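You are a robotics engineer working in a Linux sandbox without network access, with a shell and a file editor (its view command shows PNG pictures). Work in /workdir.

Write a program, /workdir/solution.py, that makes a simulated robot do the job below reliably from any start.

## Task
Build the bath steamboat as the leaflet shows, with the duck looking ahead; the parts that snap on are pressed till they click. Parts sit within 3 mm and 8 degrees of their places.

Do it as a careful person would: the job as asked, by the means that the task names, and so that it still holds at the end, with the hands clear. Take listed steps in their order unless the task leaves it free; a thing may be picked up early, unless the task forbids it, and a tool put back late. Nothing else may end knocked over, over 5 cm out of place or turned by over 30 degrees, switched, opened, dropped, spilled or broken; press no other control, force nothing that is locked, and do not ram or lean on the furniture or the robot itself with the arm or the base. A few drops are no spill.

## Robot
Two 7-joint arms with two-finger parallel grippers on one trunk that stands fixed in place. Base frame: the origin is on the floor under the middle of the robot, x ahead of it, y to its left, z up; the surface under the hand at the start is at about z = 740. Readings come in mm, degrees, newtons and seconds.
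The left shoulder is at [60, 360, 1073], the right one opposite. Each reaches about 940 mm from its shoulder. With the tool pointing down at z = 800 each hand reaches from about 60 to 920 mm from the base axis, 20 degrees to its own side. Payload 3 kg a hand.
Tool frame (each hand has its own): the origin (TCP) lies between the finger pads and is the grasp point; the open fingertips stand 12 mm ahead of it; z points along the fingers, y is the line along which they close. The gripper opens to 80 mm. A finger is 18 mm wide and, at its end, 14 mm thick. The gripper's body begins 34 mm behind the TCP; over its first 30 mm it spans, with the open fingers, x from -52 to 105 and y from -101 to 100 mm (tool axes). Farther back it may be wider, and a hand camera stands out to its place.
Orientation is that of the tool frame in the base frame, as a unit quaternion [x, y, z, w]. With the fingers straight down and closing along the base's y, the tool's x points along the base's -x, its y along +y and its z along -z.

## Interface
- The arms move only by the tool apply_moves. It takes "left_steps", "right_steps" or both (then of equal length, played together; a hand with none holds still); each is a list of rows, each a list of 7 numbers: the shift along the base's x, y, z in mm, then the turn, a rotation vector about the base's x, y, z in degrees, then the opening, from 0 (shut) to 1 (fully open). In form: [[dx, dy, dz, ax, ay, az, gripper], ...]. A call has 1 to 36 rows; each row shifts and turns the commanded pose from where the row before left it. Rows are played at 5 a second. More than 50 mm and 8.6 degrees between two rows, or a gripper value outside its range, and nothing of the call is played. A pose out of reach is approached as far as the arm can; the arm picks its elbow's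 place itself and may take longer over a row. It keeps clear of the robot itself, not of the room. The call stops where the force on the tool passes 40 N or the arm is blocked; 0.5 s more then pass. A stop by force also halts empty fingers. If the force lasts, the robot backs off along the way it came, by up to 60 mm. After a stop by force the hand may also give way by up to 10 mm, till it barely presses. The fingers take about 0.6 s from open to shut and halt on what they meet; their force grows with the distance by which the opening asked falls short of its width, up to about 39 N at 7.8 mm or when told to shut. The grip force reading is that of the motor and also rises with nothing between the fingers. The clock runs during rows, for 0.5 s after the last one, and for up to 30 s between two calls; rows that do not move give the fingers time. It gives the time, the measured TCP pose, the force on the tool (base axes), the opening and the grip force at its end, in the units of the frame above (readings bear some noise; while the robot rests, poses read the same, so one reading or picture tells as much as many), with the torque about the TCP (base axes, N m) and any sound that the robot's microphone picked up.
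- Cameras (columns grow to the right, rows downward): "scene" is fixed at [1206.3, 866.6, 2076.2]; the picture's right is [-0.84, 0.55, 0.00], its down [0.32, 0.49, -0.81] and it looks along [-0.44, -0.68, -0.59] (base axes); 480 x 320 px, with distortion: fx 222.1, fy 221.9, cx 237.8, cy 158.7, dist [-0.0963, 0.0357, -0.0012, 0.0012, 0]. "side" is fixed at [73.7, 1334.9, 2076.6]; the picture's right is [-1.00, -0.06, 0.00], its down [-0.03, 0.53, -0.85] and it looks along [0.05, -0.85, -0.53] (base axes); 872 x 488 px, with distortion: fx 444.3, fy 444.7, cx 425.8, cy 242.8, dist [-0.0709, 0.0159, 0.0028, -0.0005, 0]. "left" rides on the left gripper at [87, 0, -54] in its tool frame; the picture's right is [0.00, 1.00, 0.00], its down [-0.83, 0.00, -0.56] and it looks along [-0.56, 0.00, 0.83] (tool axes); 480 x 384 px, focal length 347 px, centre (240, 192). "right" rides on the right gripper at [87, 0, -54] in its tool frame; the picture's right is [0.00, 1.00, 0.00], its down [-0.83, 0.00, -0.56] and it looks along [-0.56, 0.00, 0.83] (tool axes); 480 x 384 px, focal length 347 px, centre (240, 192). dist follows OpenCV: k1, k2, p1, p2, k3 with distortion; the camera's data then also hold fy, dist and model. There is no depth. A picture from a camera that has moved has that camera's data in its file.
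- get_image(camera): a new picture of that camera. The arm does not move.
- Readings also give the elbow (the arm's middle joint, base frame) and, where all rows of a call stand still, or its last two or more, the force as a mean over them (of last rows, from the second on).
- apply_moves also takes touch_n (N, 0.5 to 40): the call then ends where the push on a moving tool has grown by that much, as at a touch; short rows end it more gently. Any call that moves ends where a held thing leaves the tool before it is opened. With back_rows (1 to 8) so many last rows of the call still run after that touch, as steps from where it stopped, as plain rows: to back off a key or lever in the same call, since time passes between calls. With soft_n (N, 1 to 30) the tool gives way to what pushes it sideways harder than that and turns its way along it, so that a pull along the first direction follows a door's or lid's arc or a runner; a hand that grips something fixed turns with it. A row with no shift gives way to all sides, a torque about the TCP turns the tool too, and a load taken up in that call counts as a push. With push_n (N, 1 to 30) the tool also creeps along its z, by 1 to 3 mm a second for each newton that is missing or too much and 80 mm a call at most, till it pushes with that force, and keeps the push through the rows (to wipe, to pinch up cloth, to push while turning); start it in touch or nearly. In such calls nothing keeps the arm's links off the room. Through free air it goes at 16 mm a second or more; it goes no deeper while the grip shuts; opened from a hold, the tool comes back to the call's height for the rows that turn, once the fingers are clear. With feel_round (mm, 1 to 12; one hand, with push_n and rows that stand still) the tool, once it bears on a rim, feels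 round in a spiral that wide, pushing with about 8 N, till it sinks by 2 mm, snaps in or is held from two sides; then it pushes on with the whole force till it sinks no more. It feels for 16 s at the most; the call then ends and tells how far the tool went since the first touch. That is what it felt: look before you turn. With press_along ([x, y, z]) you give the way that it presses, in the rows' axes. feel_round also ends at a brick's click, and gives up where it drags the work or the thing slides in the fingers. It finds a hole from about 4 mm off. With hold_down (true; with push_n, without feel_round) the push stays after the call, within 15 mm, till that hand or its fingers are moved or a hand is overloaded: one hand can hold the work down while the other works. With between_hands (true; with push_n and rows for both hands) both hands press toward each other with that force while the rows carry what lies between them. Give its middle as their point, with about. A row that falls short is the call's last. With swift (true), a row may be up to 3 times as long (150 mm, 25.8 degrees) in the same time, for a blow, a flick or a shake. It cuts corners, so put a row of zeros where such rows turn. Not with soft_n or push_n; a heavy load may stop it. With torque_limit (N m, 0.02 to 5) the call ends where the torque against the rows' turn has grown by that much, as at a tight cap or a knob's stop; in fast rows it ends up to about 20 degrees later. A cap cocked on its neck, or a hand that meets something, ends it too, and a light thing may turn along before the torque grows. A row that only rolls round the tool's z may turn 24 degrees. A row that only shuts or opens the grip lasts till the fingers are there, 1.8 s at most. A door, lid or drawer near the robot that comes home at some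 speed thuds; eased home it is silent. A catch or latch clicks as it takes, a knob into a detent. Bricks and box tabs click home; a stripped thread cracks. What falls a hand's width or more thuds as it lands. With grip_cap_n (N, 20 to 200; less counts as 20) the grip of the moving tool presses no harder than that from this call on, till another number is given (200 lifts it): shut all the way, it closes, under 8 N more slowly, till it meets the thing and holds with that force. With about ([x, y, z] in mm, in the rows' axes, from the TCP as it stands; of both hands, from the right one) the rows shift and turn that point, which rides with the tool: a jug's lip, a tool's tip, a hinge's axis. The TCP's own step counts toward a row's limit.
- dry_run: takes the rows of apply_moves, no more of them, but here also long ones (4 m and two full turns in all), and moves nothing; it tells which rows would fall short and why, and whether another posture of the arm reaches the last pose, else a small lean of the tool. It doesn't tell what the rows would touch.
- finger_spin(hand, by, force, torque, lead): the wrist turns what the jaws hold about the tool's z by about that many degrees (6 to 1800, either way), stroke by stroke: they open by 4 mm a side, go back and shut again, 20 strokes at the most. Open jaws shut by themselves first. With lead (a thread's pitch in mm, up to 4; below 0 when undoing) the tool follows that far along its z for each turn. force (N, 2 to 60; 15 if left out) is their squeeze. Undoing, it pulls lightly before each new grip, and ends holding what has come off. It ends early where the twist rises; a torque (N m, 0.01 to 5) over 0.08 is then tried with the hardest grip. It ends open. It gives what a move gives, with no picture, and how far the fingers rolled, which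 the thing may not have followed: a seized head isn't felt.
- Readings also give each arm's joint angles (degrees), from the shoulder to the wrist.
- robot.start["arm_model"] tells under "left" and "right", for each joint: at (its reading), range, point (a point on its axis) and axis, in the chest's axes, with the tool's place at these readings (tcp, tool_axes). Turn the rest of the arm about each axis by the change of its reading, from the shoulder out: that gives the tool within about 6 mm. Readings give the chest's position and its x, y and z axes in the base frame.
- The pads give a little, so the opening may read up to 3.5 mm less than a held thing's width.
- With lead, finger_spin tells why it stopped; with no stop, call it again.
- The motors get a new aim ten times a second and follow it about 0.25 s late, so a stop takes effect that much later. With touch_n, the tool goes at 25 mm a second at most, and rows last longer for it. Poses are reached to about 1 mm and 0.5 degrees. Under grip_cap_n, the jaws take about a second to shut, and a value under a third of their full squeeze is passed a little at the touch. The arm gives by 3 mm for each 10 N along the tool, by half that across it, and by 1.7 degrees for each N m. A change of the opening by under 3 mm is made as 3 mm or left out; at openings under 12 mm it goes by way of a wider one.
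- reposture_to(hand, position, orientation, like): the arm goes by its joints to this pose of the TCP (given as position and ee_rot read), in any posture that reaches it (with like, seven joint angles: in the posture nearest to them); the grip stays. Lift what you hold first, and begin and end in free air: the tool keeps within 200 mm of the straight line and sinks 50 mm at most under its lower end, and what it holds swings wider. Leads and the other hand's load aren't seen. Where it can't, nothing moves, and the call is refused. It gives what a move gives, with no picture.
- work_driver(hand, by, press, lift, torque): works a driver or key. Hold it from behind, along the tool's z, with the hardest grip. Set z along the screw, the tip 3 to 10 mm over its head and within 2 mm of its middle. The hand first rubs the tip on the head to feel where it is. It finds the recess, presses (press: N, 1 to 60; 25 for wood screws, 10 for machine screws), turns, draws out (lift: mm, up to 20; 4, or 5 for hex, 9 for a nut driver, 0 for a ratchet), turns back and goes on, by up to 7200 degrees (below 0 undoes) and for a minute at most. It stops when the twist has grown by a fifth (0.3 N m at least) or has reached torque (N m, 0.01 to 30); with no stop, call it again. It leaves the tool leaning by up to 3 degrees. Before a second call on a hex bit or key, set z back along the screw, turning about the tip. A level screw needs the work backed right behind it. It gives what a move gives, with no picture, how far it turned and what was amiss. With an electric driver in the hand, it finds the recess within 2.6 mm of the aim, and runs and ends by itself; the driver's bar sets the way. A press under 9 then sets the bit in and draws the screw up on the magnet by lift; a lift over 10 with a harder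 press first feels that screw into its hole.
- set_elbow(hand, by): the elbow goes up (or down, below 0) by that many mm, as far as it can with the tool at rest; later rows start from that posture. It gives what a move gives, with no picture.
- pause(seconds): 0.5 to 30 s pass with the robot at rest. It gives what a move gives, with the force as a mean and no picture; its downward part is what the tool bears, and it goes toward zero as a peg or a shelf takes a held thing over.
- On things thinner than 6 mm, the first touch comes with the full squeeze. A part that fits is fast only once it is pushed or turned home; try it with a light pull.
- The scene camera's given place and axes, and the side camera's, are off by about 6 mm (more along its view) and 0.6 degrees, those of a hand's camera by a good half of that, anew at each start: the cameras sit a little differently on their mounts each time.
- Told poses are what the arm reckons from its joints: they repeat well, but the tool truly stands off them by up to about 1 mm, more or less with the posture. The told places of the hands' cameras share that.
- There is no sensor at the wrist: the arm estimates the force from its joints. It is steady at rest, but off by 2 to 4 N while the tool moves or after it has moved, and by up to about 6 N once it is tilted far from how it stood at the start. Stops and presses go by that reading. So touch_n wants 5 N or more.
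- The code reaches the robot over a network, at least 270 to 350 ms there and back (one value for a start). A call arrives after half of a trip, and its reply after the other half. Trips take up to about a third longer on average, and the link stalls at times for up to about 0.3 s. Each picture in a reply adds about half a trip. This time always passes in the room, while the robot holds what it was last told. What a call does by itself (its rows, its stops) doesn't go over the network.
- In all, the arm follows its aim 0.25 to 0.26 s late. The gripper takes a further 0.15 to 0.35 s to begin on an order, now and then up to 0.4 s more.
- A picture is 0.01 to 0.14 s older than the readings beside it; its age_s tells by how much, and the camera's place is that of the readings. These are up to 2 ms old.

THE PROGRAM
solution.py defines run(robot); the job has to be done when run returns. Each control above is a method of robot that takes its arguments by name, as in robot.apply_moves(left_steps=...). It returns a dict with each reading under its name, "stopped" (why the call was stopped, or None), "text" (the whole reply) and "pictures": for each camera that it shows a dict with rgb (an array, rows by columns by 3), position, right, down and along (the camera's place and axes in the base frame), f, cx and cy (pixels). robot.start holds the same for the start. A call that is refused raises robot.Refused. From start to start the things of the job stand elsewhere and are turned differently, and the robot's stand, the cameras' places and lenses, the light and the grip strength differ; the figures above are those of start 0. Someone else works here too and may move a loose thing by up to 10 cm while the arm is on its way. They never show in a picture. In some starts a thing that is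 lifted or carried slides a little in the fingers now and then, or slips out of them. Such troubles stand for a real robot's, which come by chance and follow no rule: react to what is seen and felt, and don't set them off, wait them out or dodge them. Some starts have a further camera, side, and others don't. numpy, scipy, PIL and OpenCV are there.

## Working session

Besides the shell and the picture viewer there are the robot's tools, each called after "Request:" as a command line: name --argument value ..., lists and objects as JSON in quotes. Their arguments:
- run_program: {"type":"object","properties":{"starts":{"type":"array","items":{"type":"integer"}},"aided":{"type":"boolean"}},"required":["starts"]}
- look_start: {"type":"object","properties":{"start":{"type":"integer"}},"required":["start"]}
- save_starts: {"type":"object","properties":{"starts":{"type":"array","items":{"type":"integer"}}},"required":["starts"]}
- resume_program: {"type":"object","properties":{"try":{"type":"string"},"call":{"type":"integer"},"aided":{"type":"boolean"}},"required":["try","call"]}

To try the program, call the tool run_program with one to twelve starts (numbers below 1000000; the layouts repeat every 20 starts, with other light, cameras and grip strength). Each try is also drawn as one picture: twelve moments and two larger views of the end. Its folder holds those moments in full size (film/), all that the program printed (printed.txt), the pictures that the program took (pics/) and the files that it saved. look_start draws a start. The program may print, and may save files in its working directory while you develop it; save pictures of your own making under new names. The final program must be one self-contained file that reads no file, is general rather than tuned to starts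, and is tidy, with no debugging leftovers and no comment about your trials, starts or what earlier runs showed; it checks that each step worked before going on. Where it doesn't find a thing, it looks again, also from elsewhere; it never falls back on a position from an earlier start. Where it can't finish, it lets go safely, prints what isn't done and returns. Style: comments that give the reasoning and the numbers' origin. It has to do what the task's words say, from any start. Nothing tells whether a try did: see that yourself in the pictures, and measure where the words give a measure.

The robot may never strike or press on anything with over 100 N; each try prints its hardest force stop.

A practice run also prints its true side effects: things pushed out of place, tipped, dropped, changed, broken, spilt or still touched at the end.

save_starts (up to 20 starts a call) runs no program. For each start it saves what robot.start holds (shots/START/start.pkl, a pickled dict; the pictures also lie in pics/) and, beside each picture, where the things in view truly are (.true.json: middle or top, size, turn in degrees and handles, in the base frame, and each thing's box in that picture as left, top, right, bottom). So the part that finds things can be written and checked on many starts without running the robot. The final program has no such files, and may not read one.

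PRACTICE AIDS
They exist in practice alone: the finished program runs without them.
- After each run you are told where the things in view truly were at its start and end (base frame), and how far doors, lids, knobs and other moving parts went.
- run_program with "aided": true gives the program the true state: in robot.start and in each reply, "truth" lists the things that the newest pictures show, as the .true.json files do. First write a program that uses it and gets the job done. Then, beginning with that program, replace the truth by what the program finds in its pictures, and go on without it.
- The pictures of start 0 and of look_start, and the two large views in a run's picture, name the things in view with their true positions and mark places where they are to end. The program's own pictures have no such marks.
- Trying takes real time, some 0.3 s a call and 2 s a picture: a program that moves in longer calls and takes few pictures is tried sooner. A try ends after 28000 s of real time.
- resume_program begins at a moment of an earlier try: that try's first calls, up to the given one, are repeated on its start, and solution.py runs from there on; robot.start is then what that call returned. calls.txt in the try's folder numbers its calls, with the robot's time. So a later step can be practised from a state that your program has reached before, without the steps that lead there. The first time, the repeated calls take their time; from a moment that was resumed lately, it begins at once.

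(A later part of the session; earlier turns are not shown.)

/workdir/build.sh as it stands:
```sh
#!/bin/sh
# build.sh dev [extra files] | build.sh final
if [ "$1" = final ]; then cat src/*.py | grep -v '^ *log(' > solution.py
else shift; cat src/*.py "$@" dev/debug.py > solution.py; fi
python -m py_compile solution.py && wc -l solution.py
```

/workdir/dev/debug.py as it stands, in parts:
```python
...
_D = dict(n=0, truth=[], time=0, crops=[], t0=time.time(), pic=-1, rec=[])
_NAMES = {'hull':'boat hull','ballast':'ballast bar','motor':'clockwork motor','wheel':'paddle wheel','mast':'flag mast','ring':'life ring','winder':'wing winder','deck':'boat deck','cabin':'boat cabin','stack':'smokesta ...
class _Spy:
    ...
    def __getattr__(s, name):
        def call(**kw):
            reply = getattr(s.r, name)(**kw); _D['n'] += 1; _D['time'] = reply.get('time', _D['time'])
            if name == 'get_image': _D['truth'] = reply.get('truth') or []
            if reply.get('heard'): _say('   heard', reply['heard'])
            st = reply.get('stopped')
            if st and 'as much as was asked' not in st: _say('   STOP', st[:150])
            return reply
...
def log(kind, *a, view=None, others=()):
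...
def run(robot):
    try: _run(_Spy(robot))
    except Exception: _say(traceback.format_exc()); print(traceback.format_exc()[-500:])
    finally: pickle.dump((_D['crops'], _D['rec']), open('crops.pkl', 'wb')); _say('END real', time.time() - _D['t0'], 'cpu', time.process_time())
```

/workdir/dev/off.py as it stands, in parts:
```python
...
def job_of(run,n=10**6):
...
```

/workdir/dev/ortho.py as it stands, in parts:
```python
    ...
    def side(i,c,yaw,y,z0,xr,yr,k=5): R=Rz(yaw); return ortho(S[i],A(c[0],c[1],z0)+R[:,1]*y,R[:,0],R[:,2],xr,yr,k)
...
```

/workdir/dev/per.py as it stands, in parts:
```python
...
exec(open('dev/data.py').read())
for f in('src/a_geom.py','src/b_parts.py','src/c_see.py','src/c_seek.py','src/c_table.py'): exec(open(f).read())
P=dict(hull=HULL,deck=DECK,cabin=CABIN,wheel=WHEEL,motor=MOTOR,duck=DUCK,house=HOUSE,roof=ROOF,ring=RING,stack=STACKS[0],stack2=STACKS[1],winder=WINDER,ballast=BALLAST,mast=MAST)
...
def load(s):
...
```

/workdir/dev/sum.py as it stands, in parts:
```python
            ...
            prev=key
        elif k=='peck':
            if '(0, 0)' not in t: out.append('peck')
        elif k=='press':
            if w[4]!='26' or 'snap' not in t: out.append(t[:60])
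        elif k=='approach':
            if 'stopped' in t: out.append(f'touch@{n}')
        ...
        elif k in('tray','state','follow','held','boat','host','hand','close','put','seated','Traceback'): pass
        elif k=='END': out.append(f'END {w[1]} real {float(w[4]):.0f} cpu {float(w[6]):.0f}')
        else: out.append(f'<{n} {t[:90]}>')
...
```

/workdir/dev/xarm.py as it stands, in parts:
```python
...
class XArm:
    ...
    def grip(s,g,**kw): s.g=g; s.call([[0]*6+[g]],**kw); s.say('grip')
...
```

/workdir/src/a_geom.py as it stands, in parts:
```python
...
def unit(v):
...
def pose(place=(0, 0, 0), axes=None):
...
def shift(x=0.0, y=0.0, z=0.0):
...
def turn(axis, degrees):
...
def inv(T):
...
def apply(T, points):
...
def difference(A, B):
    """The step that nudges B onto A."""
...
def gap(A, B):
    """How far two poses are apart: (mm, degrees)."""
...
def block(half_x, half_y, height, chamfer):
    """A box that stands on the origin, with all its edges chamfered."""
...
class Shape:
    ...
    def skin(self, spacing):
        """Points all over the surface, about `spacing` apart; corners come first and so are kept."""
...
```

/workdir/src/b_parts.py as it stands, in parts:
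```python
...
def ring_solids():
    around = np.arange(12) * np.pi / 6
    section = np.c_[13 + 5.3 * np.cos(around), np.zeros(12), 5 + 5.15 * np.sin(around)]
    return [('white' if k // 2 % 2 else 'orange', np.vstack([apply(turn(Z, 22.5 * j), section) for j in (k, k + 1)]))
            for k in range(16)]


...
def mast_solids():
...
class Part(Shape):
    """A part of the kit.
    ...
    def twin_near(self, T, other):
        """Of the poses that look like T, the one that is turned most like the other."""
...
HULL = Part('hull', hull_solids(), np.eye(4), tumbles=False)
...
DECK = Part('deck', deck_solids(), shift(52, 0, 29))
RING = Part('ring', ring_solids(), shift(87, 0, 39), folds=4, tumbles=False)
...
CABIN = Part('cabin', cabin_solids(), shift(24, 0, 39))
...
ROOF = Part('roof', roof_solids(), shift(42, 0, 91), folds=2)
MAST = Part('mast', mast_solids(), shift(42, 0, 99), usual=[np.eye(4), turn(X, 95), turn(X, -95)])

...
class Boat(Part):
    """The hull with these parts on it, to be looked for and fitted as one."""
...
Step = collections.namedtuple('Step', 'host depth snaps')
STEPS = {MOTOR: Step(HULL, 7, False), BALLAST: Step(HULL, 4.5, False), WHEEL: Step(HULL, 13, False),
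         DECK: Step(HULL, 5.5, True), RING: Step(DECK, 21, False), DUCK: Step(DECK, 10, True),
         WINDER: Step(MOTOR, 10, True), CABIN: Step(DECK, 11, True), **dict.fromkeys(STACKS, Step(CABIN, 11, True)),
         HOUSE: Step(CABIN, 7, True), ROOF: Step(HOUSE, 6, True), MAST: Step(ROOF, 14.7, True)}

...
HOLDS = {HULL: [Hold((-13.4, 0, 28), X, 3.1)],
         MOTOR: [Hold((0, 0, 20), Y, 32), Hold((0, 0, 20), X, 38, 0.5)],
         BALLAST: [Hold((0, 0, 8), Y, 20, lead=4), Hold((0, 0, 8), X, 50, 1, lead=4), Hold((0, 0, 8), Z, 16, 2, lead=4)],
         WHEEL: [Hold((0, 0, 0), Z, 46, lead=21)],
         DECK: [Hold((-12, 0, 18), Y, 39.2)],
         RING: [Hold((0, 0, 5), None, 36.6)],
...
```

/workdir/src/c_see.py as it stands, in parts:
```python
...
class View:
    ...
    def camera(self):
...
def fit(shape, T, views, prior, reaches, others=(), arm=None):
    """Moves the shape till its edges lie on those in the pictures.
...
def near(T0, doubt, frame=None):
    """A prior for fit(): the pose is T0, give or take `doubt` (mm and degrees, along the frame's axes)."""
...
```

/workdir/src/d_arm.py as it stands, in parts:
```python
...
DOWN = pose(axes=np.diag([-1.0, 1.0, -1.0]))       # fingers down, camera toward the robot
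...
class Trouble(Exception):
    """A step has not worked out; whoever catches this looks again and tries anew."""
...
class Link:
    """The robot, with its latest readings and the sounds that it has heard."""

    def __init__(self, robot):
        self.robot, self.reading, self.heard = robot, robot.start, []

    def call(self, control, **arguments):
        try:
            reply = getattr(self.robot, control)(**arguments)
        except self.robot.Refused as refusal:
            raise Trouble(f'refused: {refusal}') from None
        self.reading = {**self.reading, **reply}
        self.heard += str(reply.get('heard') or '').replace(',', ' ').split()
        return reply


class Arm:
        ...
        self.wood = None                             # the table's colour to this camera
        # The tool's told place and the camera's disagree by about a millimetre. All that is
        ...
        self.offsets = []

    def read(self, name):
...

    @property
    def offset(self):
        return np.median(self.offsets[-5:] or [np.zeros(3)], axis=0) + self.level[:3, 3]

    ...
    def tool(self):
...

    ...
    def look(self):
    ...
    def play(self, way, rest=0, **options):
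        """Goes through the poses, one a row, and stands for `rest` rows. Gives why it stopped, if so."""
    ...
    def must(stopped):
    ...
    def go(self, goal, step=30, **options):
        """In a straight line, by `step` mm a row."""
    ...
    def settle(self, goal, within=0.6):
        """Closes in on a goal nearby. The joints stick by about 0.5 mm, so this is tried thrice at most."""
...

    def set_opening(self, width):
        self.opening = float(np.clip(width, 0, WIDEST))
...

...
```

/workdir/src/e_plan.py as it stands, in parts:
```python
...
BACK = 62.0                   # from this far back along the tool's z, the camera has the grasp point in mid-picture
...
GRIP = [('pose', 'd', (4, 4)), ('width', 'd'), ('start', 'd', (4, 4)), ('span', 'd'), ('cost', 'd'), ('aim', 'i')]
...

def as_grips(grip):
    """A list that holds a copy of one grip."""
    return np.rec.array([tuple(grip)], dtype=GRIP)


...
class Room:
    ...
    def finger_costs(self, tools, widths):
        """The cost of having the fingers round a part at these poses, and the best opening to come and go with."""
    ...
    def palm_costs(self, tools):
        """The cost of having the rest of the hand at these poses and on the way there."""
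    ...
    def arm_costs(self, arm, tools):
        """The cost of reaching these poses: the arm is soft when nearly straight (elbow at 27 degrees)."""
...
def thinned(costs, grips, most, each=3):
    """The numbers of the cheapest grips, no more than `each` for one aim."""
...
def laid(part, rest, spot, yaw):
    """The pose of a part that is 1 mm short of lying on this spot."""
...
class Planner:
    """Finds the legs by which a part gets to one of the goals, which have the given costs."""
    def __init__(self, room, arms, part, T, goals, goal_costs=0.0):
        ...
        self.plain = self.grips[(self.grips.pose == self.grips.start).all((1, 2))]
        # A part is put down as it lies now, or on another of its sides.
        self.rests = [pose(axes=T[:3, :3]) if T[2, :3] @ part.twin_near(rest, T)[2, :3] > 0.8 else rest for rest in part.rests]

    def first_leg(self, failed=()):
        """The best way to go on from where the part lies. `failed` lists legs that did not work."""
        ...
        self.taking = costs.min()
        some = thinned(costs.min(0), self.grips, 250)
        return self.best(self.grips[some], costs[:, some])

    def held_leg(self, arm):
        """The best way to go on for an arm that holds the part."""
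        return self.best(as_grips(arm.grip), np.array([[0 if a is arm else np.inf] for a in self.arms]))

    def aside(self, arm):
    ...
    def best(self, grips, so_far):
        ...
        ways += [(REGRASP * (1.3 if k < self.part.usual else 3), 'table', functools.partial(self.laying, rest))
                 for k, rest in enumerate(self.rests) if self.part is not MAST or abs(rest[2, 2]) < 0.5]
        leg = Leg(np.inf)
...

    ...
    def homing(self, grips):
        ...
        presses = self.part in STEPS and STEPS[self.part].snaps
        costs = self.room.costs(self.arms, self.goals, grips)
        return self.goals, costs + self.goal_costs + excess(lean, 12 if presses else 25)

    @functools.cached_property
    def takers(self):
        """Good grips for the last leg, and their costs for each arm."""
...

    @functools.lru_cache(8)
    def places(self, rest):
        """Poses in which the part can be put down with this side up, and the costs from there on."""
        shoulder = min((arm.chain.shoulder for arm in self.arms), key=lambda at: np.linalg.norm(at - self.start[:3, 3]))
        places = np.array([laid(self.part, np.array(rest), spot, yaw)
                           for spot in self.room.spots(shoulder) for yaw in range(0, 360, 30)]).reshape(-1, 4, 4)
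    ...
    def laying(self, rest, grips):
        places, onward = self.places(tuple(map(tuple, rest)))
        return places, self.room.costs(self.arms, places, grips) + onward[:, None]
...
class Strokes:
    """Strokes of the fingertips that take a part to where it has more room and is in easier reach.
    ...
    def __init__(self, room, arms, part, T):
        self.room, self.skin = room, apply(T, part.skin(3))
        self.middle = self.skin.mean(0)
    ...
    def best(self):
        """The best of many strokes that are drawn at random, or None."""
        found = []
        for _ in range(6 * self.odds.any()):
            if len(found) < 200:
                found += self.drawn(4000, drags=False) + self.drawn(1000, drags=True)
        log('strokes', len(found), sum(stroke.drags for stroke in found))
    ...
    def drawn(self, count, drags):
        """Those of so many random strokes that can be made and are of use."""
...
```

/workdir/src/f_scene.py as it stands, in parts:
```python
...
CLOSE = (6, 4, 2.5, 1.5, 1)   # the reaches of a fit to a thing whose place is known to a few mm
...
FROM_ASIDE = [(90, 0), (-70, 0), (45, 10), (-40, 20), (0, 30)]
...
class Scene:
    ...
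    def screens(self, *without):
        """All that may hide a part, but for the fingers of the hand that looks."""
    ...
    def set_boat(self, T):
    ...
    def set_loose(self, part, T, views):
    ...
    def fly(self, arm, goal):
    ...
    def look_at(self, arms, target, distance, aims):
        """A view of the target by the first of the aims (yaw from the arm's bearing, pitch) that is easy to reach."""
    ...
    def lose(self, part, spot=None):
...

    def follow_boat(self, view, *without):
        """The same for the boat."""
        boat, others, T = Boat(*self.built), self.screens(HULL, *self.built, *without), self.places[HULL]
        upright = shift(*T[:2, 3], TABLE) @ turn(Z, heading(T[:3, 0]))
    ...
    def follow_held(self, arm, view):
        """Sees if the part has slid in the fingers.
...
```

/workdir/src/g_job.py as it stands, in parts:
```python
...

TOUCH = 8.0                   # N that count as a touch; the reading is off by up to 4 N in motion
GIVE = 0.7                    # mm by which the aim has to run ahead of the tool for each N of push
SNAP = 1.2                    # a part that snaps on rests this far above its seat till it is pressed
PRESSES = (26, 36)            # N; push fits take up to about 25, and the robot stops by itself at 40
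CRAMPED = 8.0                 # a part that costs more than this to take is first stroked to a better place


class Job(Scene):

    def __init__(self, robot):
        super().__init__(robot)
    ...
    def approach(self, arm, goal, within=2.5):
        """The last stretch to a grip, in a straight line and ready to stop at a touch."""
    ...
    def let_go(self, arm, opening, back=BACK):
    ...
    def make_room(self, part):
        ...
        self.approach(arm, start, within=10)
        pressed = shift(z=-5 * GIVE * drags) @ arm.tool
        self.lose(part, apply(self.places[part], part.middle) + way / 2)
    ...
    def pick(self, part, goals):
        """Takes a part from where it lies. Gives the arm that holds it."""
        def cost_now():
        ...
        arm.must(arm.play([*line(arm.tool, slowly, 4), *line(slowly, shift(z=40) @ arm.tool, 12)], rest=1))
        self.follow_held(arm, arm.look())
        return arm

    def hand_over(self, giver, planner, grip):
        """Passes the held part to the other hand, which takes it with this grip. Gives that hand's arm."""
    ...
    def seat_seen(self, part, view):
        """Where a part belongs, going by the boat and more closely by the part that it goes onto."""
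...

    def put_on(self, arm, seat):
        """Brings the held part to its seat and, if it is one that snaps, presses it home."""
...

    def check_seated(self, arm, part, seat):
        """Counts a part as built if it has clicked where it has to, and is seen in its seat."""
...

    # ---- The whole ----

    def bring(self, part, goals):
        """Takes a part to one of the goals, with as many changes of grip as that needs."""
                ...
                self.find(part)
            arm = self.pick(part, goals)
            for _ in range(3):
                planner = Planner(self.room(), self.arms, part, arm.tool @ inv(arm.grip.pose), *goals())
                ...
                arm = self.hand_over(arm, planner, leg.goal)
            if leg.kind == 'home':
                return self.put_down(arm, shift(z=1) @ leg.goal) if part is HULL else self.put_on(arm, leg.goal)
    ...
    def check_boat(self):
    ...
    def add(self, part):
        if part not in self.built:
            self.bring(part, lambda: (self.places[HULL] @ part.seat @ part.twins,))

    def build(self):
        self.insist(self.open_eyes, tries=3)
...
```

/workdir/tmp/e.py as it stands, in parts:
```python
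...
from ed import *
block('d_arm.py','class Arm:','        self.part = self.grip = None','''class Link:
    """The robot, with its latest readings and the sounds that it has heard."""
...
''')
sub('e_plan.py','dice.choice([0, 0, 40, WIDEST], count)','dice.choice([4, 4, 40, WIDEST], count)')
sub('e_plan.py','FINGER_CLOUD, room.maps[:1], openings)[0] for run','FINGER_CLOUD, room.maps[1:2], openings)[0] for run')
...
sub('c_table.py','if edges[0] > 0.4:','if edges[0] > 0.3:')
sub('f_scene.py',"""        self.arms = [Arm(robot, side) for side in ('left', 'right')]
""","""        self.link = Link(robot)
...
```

```bash
cd /workdir && cat > /tmp/ed1.py <<'E'
import sys; sys.path.insert(0,'dev'); from ed import *
sub('b_parts.py',"MAST = Part('mast', mast_solids(), shift(42, 0, 99)","MAST = Part('mast', mast_solids(), shift(42, 0, 102)")
sub('b_parts.py',"MAST: Step(ROOF, 14.7, True)}","MAST: Step(ROOF, 13, False)}")
# memory
sub('c_see.py',"""    @functools.cached_property
    def match(self):""","""    @property
    @functools.lru_cache(8)
    def match(self):""")
sub('e_plan.py',"""    @functools.lru_cache(8)
    def places(self, rest):""","""    def places(self, rest):""")
sub('e_plan.py',"laid(self.part, np.array(rest), spot, yaw)","laid(self.part, rest, spot, yaw)")
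sub('e_plan.py',"self.places(tuple(map(tuple, rest)))","self.places(rest)")
sub('e_plan.py',"self.room, self.skin = room, apply(T, part.skin(3))","self.room, self.skin = room, apply(T, part.skin(max(3, part.radius / 8)))")
sub('e_plan.py',"""        for _ in range(6 * self.odds.any()):
            if len(found) < 200:
                found += self.drawn(4000, drags=False) + self.drawn(1000, drags=True)""","""        for _ in range(24 * self.odds.any()):
            if len(found) < 200:
                found += self.drawn(1000, drags=False) + self.drawn(250, drags=True)""")
# clicks
sub('d_arm.py',"""    \"\"\"The robot, with its latest readings and the sounds that it has heard.\"\"\"

    def __init__(self, robot):
        self.robot, self.reading, self.heard = robot, robot.start, []
""","""    \"\"\"The robot, with its latest readings and a count of the sounds that it has heard.\"\"\"

    def __init__(self, robot):
        self.robot, self.reading, self.heard = robot, robot.start, collections.Counter()
""")
sub('d_arm.py',"self.heard += str(reply.get('heard') or '').replace(',', ' ').split()","self.heard.update(str(reply.get('heard') or '').replace(',', ' ').split())")
sub('d_arm.py',"""    def set_opening(self, width):""","""    def bear_down(self, force, lowest):
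        \"\"\"Pushes down on what the hand touches till the force is force(), or the tool is at its lowest; then eases off.

        The aim goes on by 2 mm a call, which adds about 4 N. A sudden push would spring other joints of the boat.\"\"\"
        top, aimed_by = self.tool[2, 3], 0
        while self.read('wrist_force')[2] < force() and self.tool[2, 3] > lowest and aimed_by < top - self.tool[2, 3] + 26:
            aimed_by += 2
            if self.play([shift(z=-2) @ self.tool], rest=1):
                return                               # after a stop the aim is where the tool is
        if aimed_by:
            self.go(shift(z=max(aimed_by - (top - self.tool[2, 3]) - 1, 0)) @ self.tool, step=4)

    def set_opening(self, width):""")
block('g_job.py',"TOUCH = 8.0","\n\nclass Job","""TOUCH = 8.0                   # N that count as a touch; the reading is off by up to 4 N in motion
NUDGE = 13.0                  # N that bring a part over the chamfer of its seat
PRESS = 32.0                  # N; push fits take up to about 25, and the robot stops by itself at 40
GIVE = 0.55                   # mm by which the aim has to run ahead of the tool for each N of push
SNAP = 1.2                    # a part that snaps on rests this far above its seat till it is pressed
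CRAMPED = 8.0                 # a part that costs more than this to take is first stroked to a better place
""")
sub('g_job.py',"shift(z=-5 * GIVE * drags)","shift(z=-6 * GIVE * drags)")
block('g_job.py',"    def put_on(self, arm, seat):","    # ---- The whole ----",'''    def clicks_missing(self):
        """How many of the built parts that snap on are not clicked home: a pop tells that one has sprung off."""
        return sum(STEPS[part].snaps for part in self.built) - self.link.heard['snap'] + self.link.heard['pop']

    def line_up(self, arm, seat, height, aside=(0, 0)):
        """Looks at the held part and its seat, and brings it to so high above going in. Gives the seat's pose."""
        part, view = arm.part, arm.look()
        self.follow_held(arm, view)
        seat = part.twin_near(self.seat_seen(part, view), seat)
        goal = seat @ arm.grip.pose
        if np.isinf(self.room().finger_costs(shift(z=3) @ goal[None], np.array([arm.grip.width]))[0][0]):
            raise Trouble(f'the {part.name} has slid too far in the fingers')
        over = shift(*aside, STEPS[part].depth + height) @ goal
        arm.must(arm.go(over, step=8, touch_n=TOUCH + 4))
        arm.settle(over, within=0.5)
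        return seat

    def put_on(self, arm, seat):
        """Brings the held part to its seat and, if it is one that snaps, presses it home."""
        part, step = arm.part, STEPS[arm.part]
        self.fly(arm, shift(z=step.depth + 35) @ seat @ arm.grip.pose)
        seat = self.line_up(arm, seat, 12)
        snaps_before = self.link.heard['snap']
        # A part that comes down on a rim is lifted and tried again, in the end a little aside.
        for aside in [(0, 0), (0, 0), (1.5, 0), (-1.5, 0), (0, 1.5), (0, -1.5)]:
            seat = self.line_up(arm, seat, 3, aside)
            level = (seat @ arm.grip.pose)[2, 3]
            if self.push_in(arm, level, step) or self.link.heard['snap'] > snaps_before:
                break
            arm.must(arm.go(shift(z=level + step.depth + 12 - arm.tool[2, 3]) @ arm.tool, step=4, rest=1))
        else:
            raise Trouble(f'the {part.name} does not go in')
        opening = self.room().finger_costs(shift(z=1) @ arm.tool[None], np.array([arm.grip.width]))[1][0]
        self.set_loose(part, seat, [])
        self.let_go(arm, opening)
        self.check_seated(arm, part, seat, clicked=step.snaps and self.link.heard['snap'] > snaps_before)

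    def push_in(self, arm, level, step):
        """Lowers the tool to this level and pushes as hard as the held part needs. Gives whether that has gone in."""
        def gone_in():
            return arm.tool[2, 3] - level < (max(step.depth - 4, step.depth / 2 + SNAP) if step.snaps else 2.5)

        def force():
            if step.snaps:
                return -np.inf if self.clicks_missing() < 0 else PRESS if gone_in() else NUDGE
            return -np.inf if gone_in() else NUDGE
        arm.go(shift(z=level - step.snaps - arm.tool[2, 3]) @ arm.tool, step=2, touch_n=TOUCH if step.snaps else 6, rest=1)
        log('peck', arm.part, round(arm.tool[2, 3] - level, 1), arm.read('wrist_force'))
        arm.bear_down(force, level - 6)
        log('press', arm.part, round(arm.tool[2, 3] - level, 1), arm.read('wrist_force'), gone_in(), self.clicks_missing())
        return gone_in()

    def check_seated(self, arm, part, seat, clicked):
        """Counts a part as built if it has clicked or is seen in its seat, else gives it up as loose."""
        def errors():
            T, edges = fit(part, seat, views, near(seat, [2, 2, 2, 3, 3, 8]), CLOSE, self.screens(part))
            log('seated', part, T, seat, edges, 0, view=views[0], others=self.screens(part))
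            off = apply(T, part.middle) - apply(seat, part.middle)
            sight = unit(T[:3, 3] - views[0].camera[:3, 3])            # along it, one view tells little
            doubt = 3 if len(views) == 1 else 1
            off -= sight * np.clip(off @ sight, -doubt, doubt)
            return T, edges.max() > 0.45, np.linalg.norm(off), gap(part.twin_near(T, seat), seat)[1]

        views = [arm.look()]
        self.follow_boat(views[0])
        seat = part.twin_near(self.places[HULL] @ part.seat, seat)
        T, seen, distance, angle = errors()
        if not clicked and not (seen and distance < 2 and angle < 5):
            views += self.look_at([arm], apply(seat, part.middle), 190, FROM_ASIDE)
            T, seen, distance, angle = errors()
            if not (seen and distance < 2.7 + SNAP * STEPS[part].snaps and angle < 7):
                self.set_loose(part, T, views) if seen else self.lose(part)
                raise Trouble(f'the {part.name} does not sit right')
        self.built.append(part)
        self.set_boat(self.places[HULL])

    def press_top(self, part):
        """Presses on top of a part that is on the boat, with the fingertips."""
        room, T = self.room(part), self.places[part]
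        top = apply(T, [*HOLDS[part][0].point[:2], part.corners[:, 2].max()])
        tools = np.array([shift(*top + 15 * Z) @ turn(Z, yaw) @ DOWN for yaw in range(0, 360, 15)])
        # The tips are set 8 mm apart, so that they bear on the walls of the open wheelhouse.
        costs = room.palm_costs(tools) + room.finger_costs(tools, np.full(len(tools), 4))[0]
        costs = [costs + room.arm_costs(arm, tools) for arm in self.arms]
        if np.isfinite(costs).any():
            which, k = np.unravel_index(np.argmin(costs), np.shape(costs))
            arm, above = self.arms[which], tools[k] @ shift(z=-BACK)
            arm.opening = 8
            self.fly(arm, above)
            self.approach(arm, tools[k])
            arm.go(shift(z=-16) @ arm.tool, step=2, touch_n=TOUCH, rest=1)
            arm.bear_down(lambda: PRESS if self.clicks_missing() > 0 else -np.inf, arm.tool[2, 3] - 6)
            log('top', part, difference(arm.tool, tools[k]), self.clicks_missing())
            arm.must(arm.go(above, step=10, rest=1))

    def mend(self):
        """While a click is missing, presses the boat's topmost parts, and with them those that they stand on."""
        snapped = [part for part in self.built if STEPS[part].snaps]
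        for part in snapped[::-1]:
            if self.clicks_missing() > 0 and all(STEPS[other].host is not part for other in snapped):
                self.check_boat()
                self.press_top(part)
        if self.clicks_missing() > 0:
            raise Trouble('a part on the boat has not clicked home')

''')
sub('f_scene.py',"""    def follow_boat(self, view, *without):
        \"\"\"The same for the boat.\"\"\"
        boat, others, T = Boat(*self.built), self.screens(HULL, *self.built, *without), self.places[HULL]""","""    def follow_boat(self, view):
        \"\"\"The same for the boat.\"\"\"
        boat, others, T = Boat(*self.built), self.screens(HULL, *self.built), self.places[HULL]""")
sub('g_job.py',"""            self.bring(part, lambda: (self.places[HULL] @ part.seat @ part.twins,))
""","""            self.bring(part, lambda: (self.places[HULL] @ part.seat @ part.twins,))
        self.mend()
""")
# dev: joints + memory
sub('/workdir/dev/debug.py',"            if reply.get('heard')","            if 'left_position' in reply: _D.setdefault('joints', []).append((_D['n'], name, *[np.array(reply[f'{a}_{k}']) for a in ('left', 'right') for k in ('joint angles', 'position', 'ee_rot')]))\n            if reply.get('heard')")
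sub('/workdir/dev/debug.py',"    finally: pickle.dump(","    finally: pickle.dump(_D.get('joints'), open('joints.pkl', 'wb')); pickle.dump(")
sub('/workdir/dev/debug.py',"'cpu', time.process_time())","'cpu', time.process_time(), 'MB', __import__('resource').getrusage(0).ru_maxrss // 1024)")
E
python /tmp/ed1.py && grep -n "heard" src/*.py
```

```text
src/d_arm.py:70:    """The robot, with its latest readings and a count of the sounds that it has heard."""
src/d_arm.py:73:        self.robot, self.reading, self.heard = robot, robot.start, collections.Counter()
src/d_arm.py:81:        self.heard.update(str(reply.get('heard') or '').replace(',', ' ').split())
src/g_job.py:172:        return sum(STEPS[part].snaps for part in self.built) - self.link.heard['snap'] + self.link.heard['pop']
src/g_job.py:192:        snaps_before = self.link.heard['snap']
src/g_job.py:197:            if self.push_in(arm, level, step) or self.link.heard['snap'] > snaps_before:
src/g_job.py:205:        self.check_seated(arm, part, seat, clicked=step.snaps and self.link.heard['snap'] > snaps_before)
```

```bash
cd /workdir && cat > /tmp/ed2.py <<'E'
import sys; sys.path.insert(0,'dev'); from ed import *
sub('e_plan.py',"""        # A part is put down as it lies now, or on another of its sides.
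        self.rests = [pose(axes=T[:3, :3]) if T[2, :3] @ part.twin_near(rest, T)[2, :3] > 0.8 else rest for rest in part.rests]
""","""        # A part is put down as it lies now or on another side, but only the boxy ones stay put on any side.
        rests = part.rests[part is MAST:part.usual] if part.usual > 1 else part.rests
        self.rests = [pose(axes=T[:3, :3]) if T[2, :3] @ part.twin_near(rest, T)[2, :3] > 0.8 else rest for rest in rests]
""")
sub('e_plan.py',"""                 for k, rest in enumerate(self.rests) if self.part is not MAST or abs(rest[2, 2]) < 0.5]""","""                 for k, rest in enumerate(self.rests)]""")
sub('e_plan.py',"""        \"\"\"The best way to go on for an arm that holds the part.\"\"\"
        return self.best(as_grips(arm.grip), np.array([[0 if a is arm else np.inf] for a in self.arms]))
""","""        \"\"\"The best way to go on for an arm that holds the part. The margins allow for a grip a little off its plan.\"\"\"
        distance, angle = gap(arm.grip.pose, planned.pose)
        grips = as_grips(arm.grip, planned) if distance < 1.6 and angle < 3 else as_grips(arm.grip)
        return self.best(grips, np.array([[0 if a is arm else np.inf] * len(grips) for a in self.arms]))
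""")
sub('e_plan.py',"def held_leg(self, arm):","def held_leg(self, arm, planned):")
sub('e_plan.py',"""def as_grips(grip):
    \"\"\"A list that holds a copy of one grip.\"\"\"
    return np.rec.array([tuple(grip)], dtype=GRIP)""","""def as_grips(*grips):
    \"\"\"An array that holds copies of these grips.\"\"\"
    return np.rec.array([tuple(grip) for grip in grips], dtype=GRIP)""")
sub('e_plan.py',"""        costs = self.room.costs(self.arms, self.goals, grips)
""","""        costs = self.room.costs(self.arms, shift(z=0 if presses else 1.2) @ self.goals, grips)        # it may drop the last bit
""")
block('g_job.py',"            arm = self.pick(part, goals)\n","            if leg.kind == 'home':","""            first = self.pick(part, goals)
            arm, grip = first.arm, first.grip
            for _ in range(3):
                planner = Planner(self.room(), self.arms, part, arm.tool @ inv(arm.grip.pose), *goals())
                leg = planner.held_leg(arm, grip)
                log('plan', part, leg, arm.tool @ inv(arm.grip.pose))
                if leg.kind != 'hand':
                    break
                arm, grip = self.hand_over(arm, planner, leg.goal), leg.goal
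            if leg.kind != 'home' and first.kind != 'table':
                self.failed[part].append(first)
""")
sub('g_job.py',"Gives the arm that holds it.","Gives the leg that this begins.")
sub('g_job.py',"""        self.follow_held(arm, arm.look())
        return arm
""","""        self.follow_held(arm, arm.look())
        return leg
""")
block('g_job.py',"        opening = self.room().finger_costs(shift(z=1) @ arm.tool[None]","    def push_in(","""        opening = self.room().finger_costs(shift(z=1) @ arm.tool[None], np.array([arm.grip.width]))[1][0]
        self.set_loose(part, seat, [])
        if step.snaps and self.link.heard['snap'] > snaps_before:
            self.built.append(part)
        self.let_go(arm, opening)
        self.check_seated(arm, part, seat)

""")
sub('g_job.py',"def check_seated(self, arm, part, seat, clicked):","def check_seated(self, arm, part, seat):")
sub('g_job.py',"""        if not clicked and not (seen and distance < 2 and angle < 5):""","""        if part not in self.built and not (seen and distance < 2 and angle < 5):""")
sub('g_job.py',"""        self.built.append(part)
        self.set_boat(self.places[HULL])""","""        self.built += [part] * (part not in self.built)
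        self.set_boat(self.places[HULL])""")
E
python /tmp/ed2.py && cat > dev/bias.py <<'E'
import pickle,glob,sys,numpy as np,collections
exec(open('dev/off.py').read())
R=collections.defaultdict(list)
for d in sorted(glob.glob(f'runs/{sys.argv[1]}_start*')):
    try: rec=pickle.load(open(d+'/crops.pkl','rb'))[1]
    except Exception: continue
    byn=collections.defaultdict(list)
    for r in rec:
        if r['kind'] not in('follow','seated','host','hand','boat'): continue
        part=next(p for p in _ALL if p.name==(r['name'] if r['name']!='boat' else 'hull'))
        c=apply(r['T'],part.middle); ts=[t for t in r['truth'] if t['name']==_NAMES[part.name]]
        if not ts: continue
        t=min(ts,key=lambda t:np.linalg.norm(c-t['centre'])); e=c-t['centre']
        if np.linalg.norm(e)>7: continue
        s=c-r['camera'][:3,3]; R[part.name,r['kind']].append((e@unit(s),np.linalg.norm(s),*(e@r['T'][:3,:3]),e[2]))
for k in sorted(R):
    a=np.array(R[k]); print(k,len(a),'along %.1f+-%.1f at %.0f'%(np.median(a[:,0]),a[:,0].std(),a[:,1].mean()),'own',np.median(a[:,2:5],0),'z %.1f'%np.median(a[:,5]))
E
python dev/bias.py 018
```

```text
('ballast', 'follow') 19 along -0.3+-0.6 at 152 own [0.2 0.5 0.2] z 0.2
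('ballast', 'seated') 6 along -2.5+-0.7 at 150 own [-0.5  0.2  1.9] z 2.0
('cabin', 'follow') 6 along -0.4+-0.6 at 149 own [0.6 0.2 0.7] z 0.7
('cabin', 'host') 36 along -0.1+-0.5 at 160 own [ 0.1  0.6 -0.4] z -0.4
('cabin', 'seated') 6 along -0.4+-0.5 at 148 own [-0.3  1.1 -0.1] z -0.1
('deck', 'follow') 8 along -0.1+-0.6 at 156 own [ 0.   1.3 -0. ] z -0.0
('deck', 'host') 38 along 1.0+-0.6 at 141 own [-0.1  0.6 -1.1] z -1.1
('deck', 'seated') 6 along 1.0+-0.4 at 158 own [-0.1  1.1 -1.2] z -1.2
('duck', 'follow') 23 along 0.3+-1.1 at 151 own [ 0.1 -0.3 -0.5] z -0.1
('duck', 'hand') 12 along 1.4+-0.5 at 131 own [ 0.9  0.1 -1.1] z -0.2
('duck', 'seated') 6 along 2.7+-0.8 at 143 own [ 1.4  0.8 -2.4] z -2.3
('hull', 'boat') 385 along -0.3+-0.7 at 202 own [-0.   0.7  0.2] z 0.2
('mast', 'follow') 49 along -0.1+-0.8 at 157 own [ 0.1  0.3 -0. ] z 0.1
('mast', 'hand') 28 along -0.5+-0.7 at 138 own [-0.2 -0.1  0. ] z 0.1
('mast', 'seated') 48 along 0.4+-1.7 at 146 own [ 0.1  1.3 -0.6] z -0.5
('motor', 'follow') 8 along -0.9+-0.5 at 143 own [ 0.3 -0.3  0.6] z 0.6
('motor', 'host') 12 along -0.8+-0.6 at 152 own [0.2 0.6 0.4] z 0.4
('motor', 'seated') 6 along -3.0+-1.0 at 141 own [ 1.5 -1.   2. ] z 2.0
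('ring', 'follow') 6 along -1.3+-0.7 at 148 own [-0.5 -0.5  1.1] z 1.1
('ring', 'seated') 6 along -2.2+-0.9 at 152 own [-0.3  0.1  2.1] z 2.1
('roof', 'follow') 6 along 1.5+-0.7 at 149 own [-1.3  0.2 -1. ] z -1.0
('roof', 'host') 72 along 0.6+-0.7 at 158 own [ 0.4  0.9 -0.4] z -0.4
('roof', 'seated') 6 along 1.1+-0.7 at 149 own [ 0.  -0.  -1.5] z -1.5
('stack', 'follow') 29 along -0.1+-0.8 at 152 own [-0.2  0.3  0. ] z 0.2
('stack', 'hand') 20 along 0.1+-0.7 at 140 own [-0.1  0.2 -0.2] z 0.1
('stack', 'seated') 12 along -2.3+-0.6 at 151 own [0.3 0.7 1.9] z 1.9
('wheel', 'follow') 6 along -0.1+-0.4 at 165 own [-0.   0.1  0.7] z 0.1
('wheel', 'seated') 6 along -0.7+-0.4 at 164 own [-0.4  0.2 -0.9] z 0.2
('wheelhouse', 'follow') 6 along -1.1+-0.9 at 151 own [-0.1 -0.5  1. ] z 1.0
('wheelhouse', 'host') 12 along -0.5+-0.6 at 139 own [ 0.9 -0.1  0.3] z 0.3
('wheelhouse', 'seated') 6 along -2.0+-0.7 at 151 own [0.5 0.2 1.7] z 1.7
('winder', 'follow') 9 along 0.1+-0.8 at 150 own [-0.2  0.1 -0.3] z 0.2
('winder', 'hand') 8 along -0.8+-1.2 at 139 own [ 0.4 -0.9  1. ] z 0.6
('winder', 'seated') 6 along -3.9+-1.6 at 152 own [-1.2 -0.5  3.1] z 2.7
```

```bash
cd /workdir && python - <<'E'
import sys; sys.path.insert(0,'dev'); from ed import *
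sub('b_parts.py',"np.c_[13 + 5.3 * np.cos(around), np.zeros(12), 5 + 5.15 * np.sin(around)]","np.c_[13.1 + 5.4 * np.cos(around), np.zeros(12), 5 + 5.15 * np.sin(around)]")
E
cat > /tmp/t.py <<'E'
exec(open('dev/off.py').read())
import resource,time
job=job_of('runs/018_start4',260)
for T in (job.places[RING],shift(708.4,-392,746.3),shift(708.4,-392,744),shift(708.4,-392,744)@turn(X,3)):
    job.places[RING]=T; t=time.time()
    P=Planner(job.room(RING),job.arms,RING,T,job.places[HULL]@RING.seat@RING.twins); leg=P.first_leg()
    print(leg.cost,leg.kind,P.taking,time.time()-t)
print(resource.getrusage(0).ru_maxrss//1024)
for part in (RING,DECK,CABIN,MAST):
  if part in job.places and part not in job.built:
    t=time.time(); S=Strokes(job.room(part),job.arms,part,job.places[part]); s=S.best(); print(part.name,len(S.skin),s and s.cost,time.time()-t,resource.getrusage(0).ru_maxrss//1024)
E
python /tmp/t.py; grep -A8 "^265" runs/018_start4/log.txt | cut -c1-150
```

```text
1.000230877738005 home 0.7656316842445107 1.3053081035614014
3.1384847654201966 home 0.140625 1.217705249786377
1.0002241934934941 home 0.765625 1.0410010814666748
1.0046686379379384 home 1.0044444444444443 1.0656397342681885
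232
    strokes 0 0
ring 438 None 18.10701084136963 239
    strokes 228 214
cabin 526 -1.2062587822402853 3.3526387214660645 260
    strokes 202 161
mast 104 -0.788004787118363 5.580829858779907 280
265  558s held ring r [-0.  -0.   0.   0.  -0.1 -0. ] e [72] m0 | err [-1.3  2.1  1. ] yaw 90 tilt 1/0
270  566s put ring [ 0.3 -0.1  0.1  0.1 -0.1 -0. ]
273  570s tray 0 [0. 0. 0. 0. 0. 0.] [0.]
273  570s tray 1 [ 0.1  1.  -0.   0.   0.  -0.2] [53.5]
273  570s follow ring r [ 0.   0.2  0.9 -0.2  0.2 -0.7] e [72] m87 | err [-0.6  2.1  2.3] yaw -90 tilt 0/0
275  575s boat boat r [ 1.9  1.5  0.1  0.2  0.5 -0.5] e [64] m0 | err [-1.   1.5  0.1] yaw 0 tilt 1/0
275  575s plan ring NONE [ 708.4 -392.   746.3] [ 0. -0.  1.]
277  583s tray 0 [0. 0. 0. 0. 0. 0.] [0.]
277  583s tray 1 [-1.2  0.8 -0.1  0.  -0.   1.1] [40.]
```

```bash
cd /workdir && python - <<'E'
import sys; sys.path.insert(0,'dev'); from ed import *
sub('e_plan.py',"""        some = thinned(costs.min(0), self.grips, 250)
        return self.best(self.grips[some], costs[:, some])
""","""        # Of the places on the pads, those come first that also leave the fingers room at the goal.
        ranks = costs.min(0)
        ok = np.isfinite(ranks)
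        ranks[ok] += np.minimum(self.room.finger_costs(self.goals[0] @ self.grips.pose[ok], self.grips.width[ok])[0], 2.5)
        some = thinned(ranks, self.grips, 250)
        return self.best(self.grips[some], costs[:, some])
""")
sub('/workdir/dev/sum.py',"""        elif k=='peck':
            if '(0, 0)' not in t: out.append('peck')
        elif k=='press':
            if w[4]!='26' or 'snap' not in t: out.append(t[:60])
""","""        elif k=='peck': peck=w[4]
        elif k=='press':
            if w[-2]!='True' or w[-1] not in('0','-1') or (w[-1]=='0' and w[3] in('deck','duck','winder','cabin','stack','wheelhouse','roof')): out.append(f'peck@{n}:{peck}>{w[4]}')
""")
sub('/workdir/dev/sum.py',"cpu {float(w[6]):.0f}')","cpu {float(w[6]):.0f} {w[-1]}MB')")
E
python /tmp/t.py 2>&1 | head -5; ./build.sh dev
```

```text
1.1002308777380048 home 0.7656316842445107 1.2608282566070557
1.8908491934934941 home 0.140625 1.1692678928375244
1.0002241934934941 home 0.765625 1.0010783672332764
1.0046686379379384 home 1.0044444444444443 0.9852385520935059
232
2282 solution.py
```

Request:
run_program --starts '[4,5,7,10]' --aided true

```text
start 4: the program ran to its end; ended at 1424 s after 598 calls; force stops 0; side effects: none; picture: runs/022_start4/film.png
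truly, at the start (base frame, mm): boat hull middle [759.0, -64.0, 760.0], turned 33.0 degrees; ballast bar middle [760.0, 270.0, 752.0], turned -90.0 degrees; clockwork motor middle [760.0, 185.0, 767.0], turned -90.0 degrees; paddle wheel middle [830.0, 274.0, 770.0], turned -90.0 degrees; flag mast middle [910.0, -483.0, 747.0], turned -113.0 degrees; life ring middle [678.0, -369.0, 749.0], turned -73.0 degrees; wing winder middle [760.0, 120.0, 758.0], turned -90.0 degrees; boat deck middle [687.0, 202.0, 759.0], turned -90.0 degrees; boat cabin middle [850.0, 128.0, 764.0], turned -156.0 degrees; smokestack middle [842.0, -379.0, 753.0], turned -25.0 degrees; smokestack middle [941.0, -376.0, 749.0], turned 23.0 degrees; wheelhouse middle [765.0, -315.0, 758.0], turned -90.0 degrees; wheelhouse roof middle [667.0, -488.0, 756.0], turned 39.0 degrees; duck captain middle [777.0, -545.0, 752.0], turned -125.0 degrees; boat fittings tray middle [765.0, 205.0, 746.0], turned -90.0 degrees; boat tray middle [765.0, -385.0, 749.0], turned -90.0 degrees
truly, at the end (base frame, mm): boat hull middle [666.0, -83.0, 760.0], turned -89.0 degrees; ballast bar middle [666.0, -112.0, 754.0], turned 91.0 degrees; clockwork motor middle [666.0, -40.0, 769.0], turned -89.0 degrees; paddle wheel middle [664.0, 22.0, 770.0], turned -89.0 degrees; flag mast middle [667.0, -113.0, 877.0], turned -90.0 degrees; life ring middle [668.0, -170.0, 784.0], turned -88.0 degrees; wing winder middle [666.0, -40.0, 796.0], turned -87.0 degrees; boat deck middle [667.0, -135.0, 785.0], turned -89.0 degrees; boat cabin middle [667.0, -107.0, 800.0], turned -89.0 degrees; smokestack middle [654.0, -87.0, 831.0], turned 14.0 degrees; smokestack middle [678.0, -86.0, 831.0], turned -118.0 degrees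; wheelhouse middle [667.0, -125.0, 823.0], turned 91.0 degrees; wheelhouse roof middle [667.0, -125.0, 843.0], turned 91.0 degrees; duck captain middle [668.0, -173.0, 811.0], turned -89.0 degrees
Mishap: the fingers have closed to 31 mm, not on the duck.
Mishap: the mast is held awkwardly.

start 5: the program ran to its end; ended at 2355 s after 933 calls; force stops 0; side effects: none; picture: runs/022_start5/film.png
truly, at the start (base frame, mm): boat hull middle [703.0, -91.0, 760.0], turned -72.0 degrees; ballast bar middle [704.0, 267.0, 752.0], turned -90.0 degrees; clockwork motor middle [703.0, 182.0, 767.0], turned -90.0 degrees; paddle wheel middle [774.0, 271.0, 770.0], turned -90.0 degrees; life ring middle [604.0, -362.0, 749.0], turned 131.0 degrees; wing winder middle [703.0, 117.0, 758.0], turned -90.0 degrees; boat deck middle [630.0, 200.0, 759.0], turned -90.0 degrees; boat cabin middle [894.0, 199.0, 760.0], turned -103.0 degrees; smokestack middle [859.0, -294.0, 749.0], turned -93.0 degrees; smokestack middle [866.0, -356.0, 749.0], turned -116.0 degrees; wheelhouse middle [710.0, -314.0, 758.0], turned -94.0 degrees; wheelhouse roof middle [662.0, -401.0, 756.0], turned -50.0 degrees; duck captain middle [711.0, -474.0, 756.0], turned 28.0 degrees; boat fittings tray middle [708.0, 202.0, 746.0], turned -90.0 degrees; boat tray middle [706.0, -384.0, 749.0], turned -94.0 degrees
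truly, at the end (base frame, mm): boat hull middle [625.0, -85.0, 760.0], turned -91.0 degrees; ballast bar middle [624.0, -113.0, 754.0], turned -91.0 degrees; clockwork motor middle [626.0, -40.0, 769.0], turned -91.0 degrees; paddle wheel middle [627.0, 22.0, 770.0], turned -91.0 degrees; flag mast middle [624.0, -115.0, 877.0], turned -90.0 degrees; life ring middle [623.0, -171.0, 784.0], turned 89.0 degrees; wing winder middle [626.0, -40.0, 796.0], turned -90.0 degrees; boat deck middle [624.0, -137.0, 785.0], turned -91.0 degrees; boat cabin middle [625.0, -109.0, 800.0], turned -91.0 degrees; smokestack middle [637.0, -88.0, 831.0], turned 7.0 degrees; smokestack middle [613.0, -88.0, 831.0], turned -23.0 degrees; wheelhouse middle [624.0, -127.0, 823.0], turned -91.0 degrees; wheelhouse roof middle [624.0, -127.0, 843.0], turned -91.0 degrees; duck captain middle [624.0, -174.0, 811.0], turned -92.0 degrees; boat tray middle [704.0, -384.0, 749.0], turned -93.0 degrees
truly, parts that move: brown carton back bottom flap turns from 90 (shut) to 0 (open) degrees: 0 at the start, 0 to 0 on the way, 0 at the end; brown carton left bottom flap turns from 90 (shut) to 0 (open) degrees: 0 at the start, 0 to 0 on the way, 0 at the end
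Mishap: no good grip on the stack is found.
Mishap: the stack has slipped out of the fingers.
Mishap: the mast has slipped out of the fingers.

start 7: the program ran to its end; ended at 1493 s after 630 calls; force stops 0; side effects: bt mast is still touched; picture: runs/022_start7/film.png
truly, at the start (base frame, mm): boat hull middle [704.0, 136.0, 760.0], turned 29.0 degrees; ballast bar middle [551.0, 402.0, 748.0], turned 20.0 degrees; clockwork motor middle [708.0, 380.0, 767.0], turned -93.0 degrees; paddle wheel middle [782.0, 466.0, 770.0], turned -93.0 degrees; flag mast middle [918.0, -186.0, 745.0], turned 27.0 degrees; life ring middle [609.0, -124.0, 749.0], turned -161.0 degrees; wing winder middle [750.0, 286.0, 750.0], turned 1.0 degrees; boat deck middle [636.0, 400.0, 759.0], turned -93.0 degrees; boat cabin middle [783.0, 356.0, 764.0], turned -178.0 degrees; smokestack middle [786.0, -182.0, 753.0], turned 42.0 degrees; smokestack middle [829.0, -201.0, 753.0], turned 167.0 degrees; wheelhouse middle [702.0, -127.0, 758.0], turned -52.0 degrees; wheelhouse roof middle [596.0, -199.0, 756.0], turned -176.0 degrees; duck captain middle [709.0, -274.0, 756.0], turned 96.0 degrees; boat tray middle [715.0, -185.0, 749.0], turned -90.0 degrees; boat fittings tray middle [714.0, 400.0, 746.0], turned -93.0 degrees
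truly, at the end (base frame, mm): boat hull middle [626.0, 100.0, 760.0], turned -91.0 degrees; ballast bar middle [626.0, 71.0, 754.0], turned -91.0 degrees; clockwork motor middle [626.0, 145.0, 769.0], turned 89.0 degrees; paddle wheel middle [628.0, 207.0, 770.0], turned 89.0 degrees; flag mast middle [790.0, 71.0, 1159.0], turned -151.0 degrees; life ring middle [625.0, 13.0, 784.0], turned 89.0 degrees; wing winder middle [626.0, 145.0, 796.0], turned 89.0 degrees; boat deck middle [626.0, 48.0, 785.0], turned -91.0 degrees; boat cabin middle [626.0, 76.0, 800.0], turned -91.0 degrees; smokestack middle [614.0, 97.0, 831.0], turned -24.0 degrees; smokestack middle [638.0, 97.0, 831.0], turned 20.0 degrees; wheelhouse middle [626.0, 58.0, 823.0], turned -91.0 degrees; wheelhouse roof middle [626.0, 58.0, 843.0], turned 88.0 degrees; duck captain middle [625.0, 11.0, 811.0], turned -89.0 degrees; boat fittings tray middle [714.0, 400.0, 746.0], turned -93.0 degrees; steamboat leaflet middle [998.0, 116.0, 873.0], turned -99.0 degrees
Mishap: the fingers meet something on their way to the part.
Mishap: there is no room to lay the mast down.
Mishap: there is no room to lay the mast down.
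Mishap: there is no room to lay the mast down.
Mishap: there is no room to lay the mast down.
Mishap: there is no room to lay the mast down.
Mishap: there is no room to lay the mast down.
Mishap: there is no room to lay the mast down.
Giving up: 8 tries have failed. Not put on: mast
Mishap: there is no room to lay the mast down.
Mishap: there is no room to lay the mast down.
Mishap: there is no room to lay the mast down.
Traceback (most recent call last):
  File "solution.py", line 2280, in run
    try: _run(_Spy(robot))
         ~~~~^^^^^^^^^^^^^
  File "solution.py", line 2212, in run
    job.insist(job.withdraw, tries=3)
    ~~~~~~~~~~^^^^^^^^^^^^^^^^^^^^^^^
  File "solution.py", line 2171, in insist
    raise Trouble(f'{tries} tries have failed')
<run_path>.Trouble: 3 tries have failed

start 10: the program ran to its end; ended at 1202 s after 558 calls; force stops 0; side effects: none; picture: runs/022_start10/film.png
truly, at the start (base frame, mm): boat hull middle [748.0, -30.0, 760.0], turned 156.0 degrees; ballast bar middle [760.0, 370.0, 752.0], turned -90.0 degrees; clockwork motor middle [760.0, 285.0, 767.0], turned -90.0 degrees; paddle wheel middle [830.0, 374.0, 770.0], turned -90.0 degrees; flag mast middle [859.0, -329.0, 749.0], turned 83.0 degrees; life ring middle [612.0, -279.0, 745.0], turned -99.0 degrees; wing winder middle [667.0, 151.0, 746.0], turned -132.0 degrees; boat deck middle [687.0, 302.0, 759.0], turned -90.0 degrees; boat cabin middle [840.0, 250.0, 764.0], turned -90.0 degrees; smokestack middle [934.0, -284.0, 749.0], turned -51.0 degrees; smokestack middle [880.0, -259.0, 753.0], turned 163.0 degrees; wheelhouse middle [777.0, -257.0, 758.0], turned 57.0 degrees; wheelhouse roof middle [669.0, -386.0, 756.0], turned -112.0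 degrees; duck captain middle [741.0, -390.0, 756.0], turned 65.0 degrees; boat fittings tray middle [765.0, 305.0, 746.0], turned -90.0 degrees; boat tray middle [765.0, -285.0, 749.0], turned -90.0 degrees
truly, at the end (base frame, mm): boat hull middle [683.0, -18.0, 760.0], turned -120.0 degrees; ballast bar middle [669.0, -43.0, 754.0], turned -120.0 degrees; clockwork motor middle [704.0, 20.0, 769.0], turned 61.0 degrees; paddle wheel middle [734.0, 76.0, 770.0], turned 60.0 degrees; flag mast middle [667.0, -45.0, 877.0], turned -120.0 degrees; life ring middle [640.0, -93.0, 784.0], turned -29.0 degrees; wing winder middle [704.0, 20.0, 796.0], turned -120.0 degrees; boat deck middle [657.0, -63.0, 785.0], turned -120.0 degrees; boat cabin middle [671.0, -39.0, 800.0], turned -120.0 degrees; smokestack middle [692.0, -26.0, 831.0], turned -65.0 degrees; smokestack middle [671.0, -14.0, 831.0], turned -11.0 degrees; wheelhouse middle [662.0, -54.0, 823.0], turned 60.0 degrees; wheelhouse roof middle [662.0, -54.0, 843.0], turned -120.0 degrees; duck captain middle [639.0, -95.0, 811.0], turned -120.0 degrees
Mishap: the fingers have closed to 0 mm, not on the ballast.
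Mishap: the deck has slipped out of the fingers.
```

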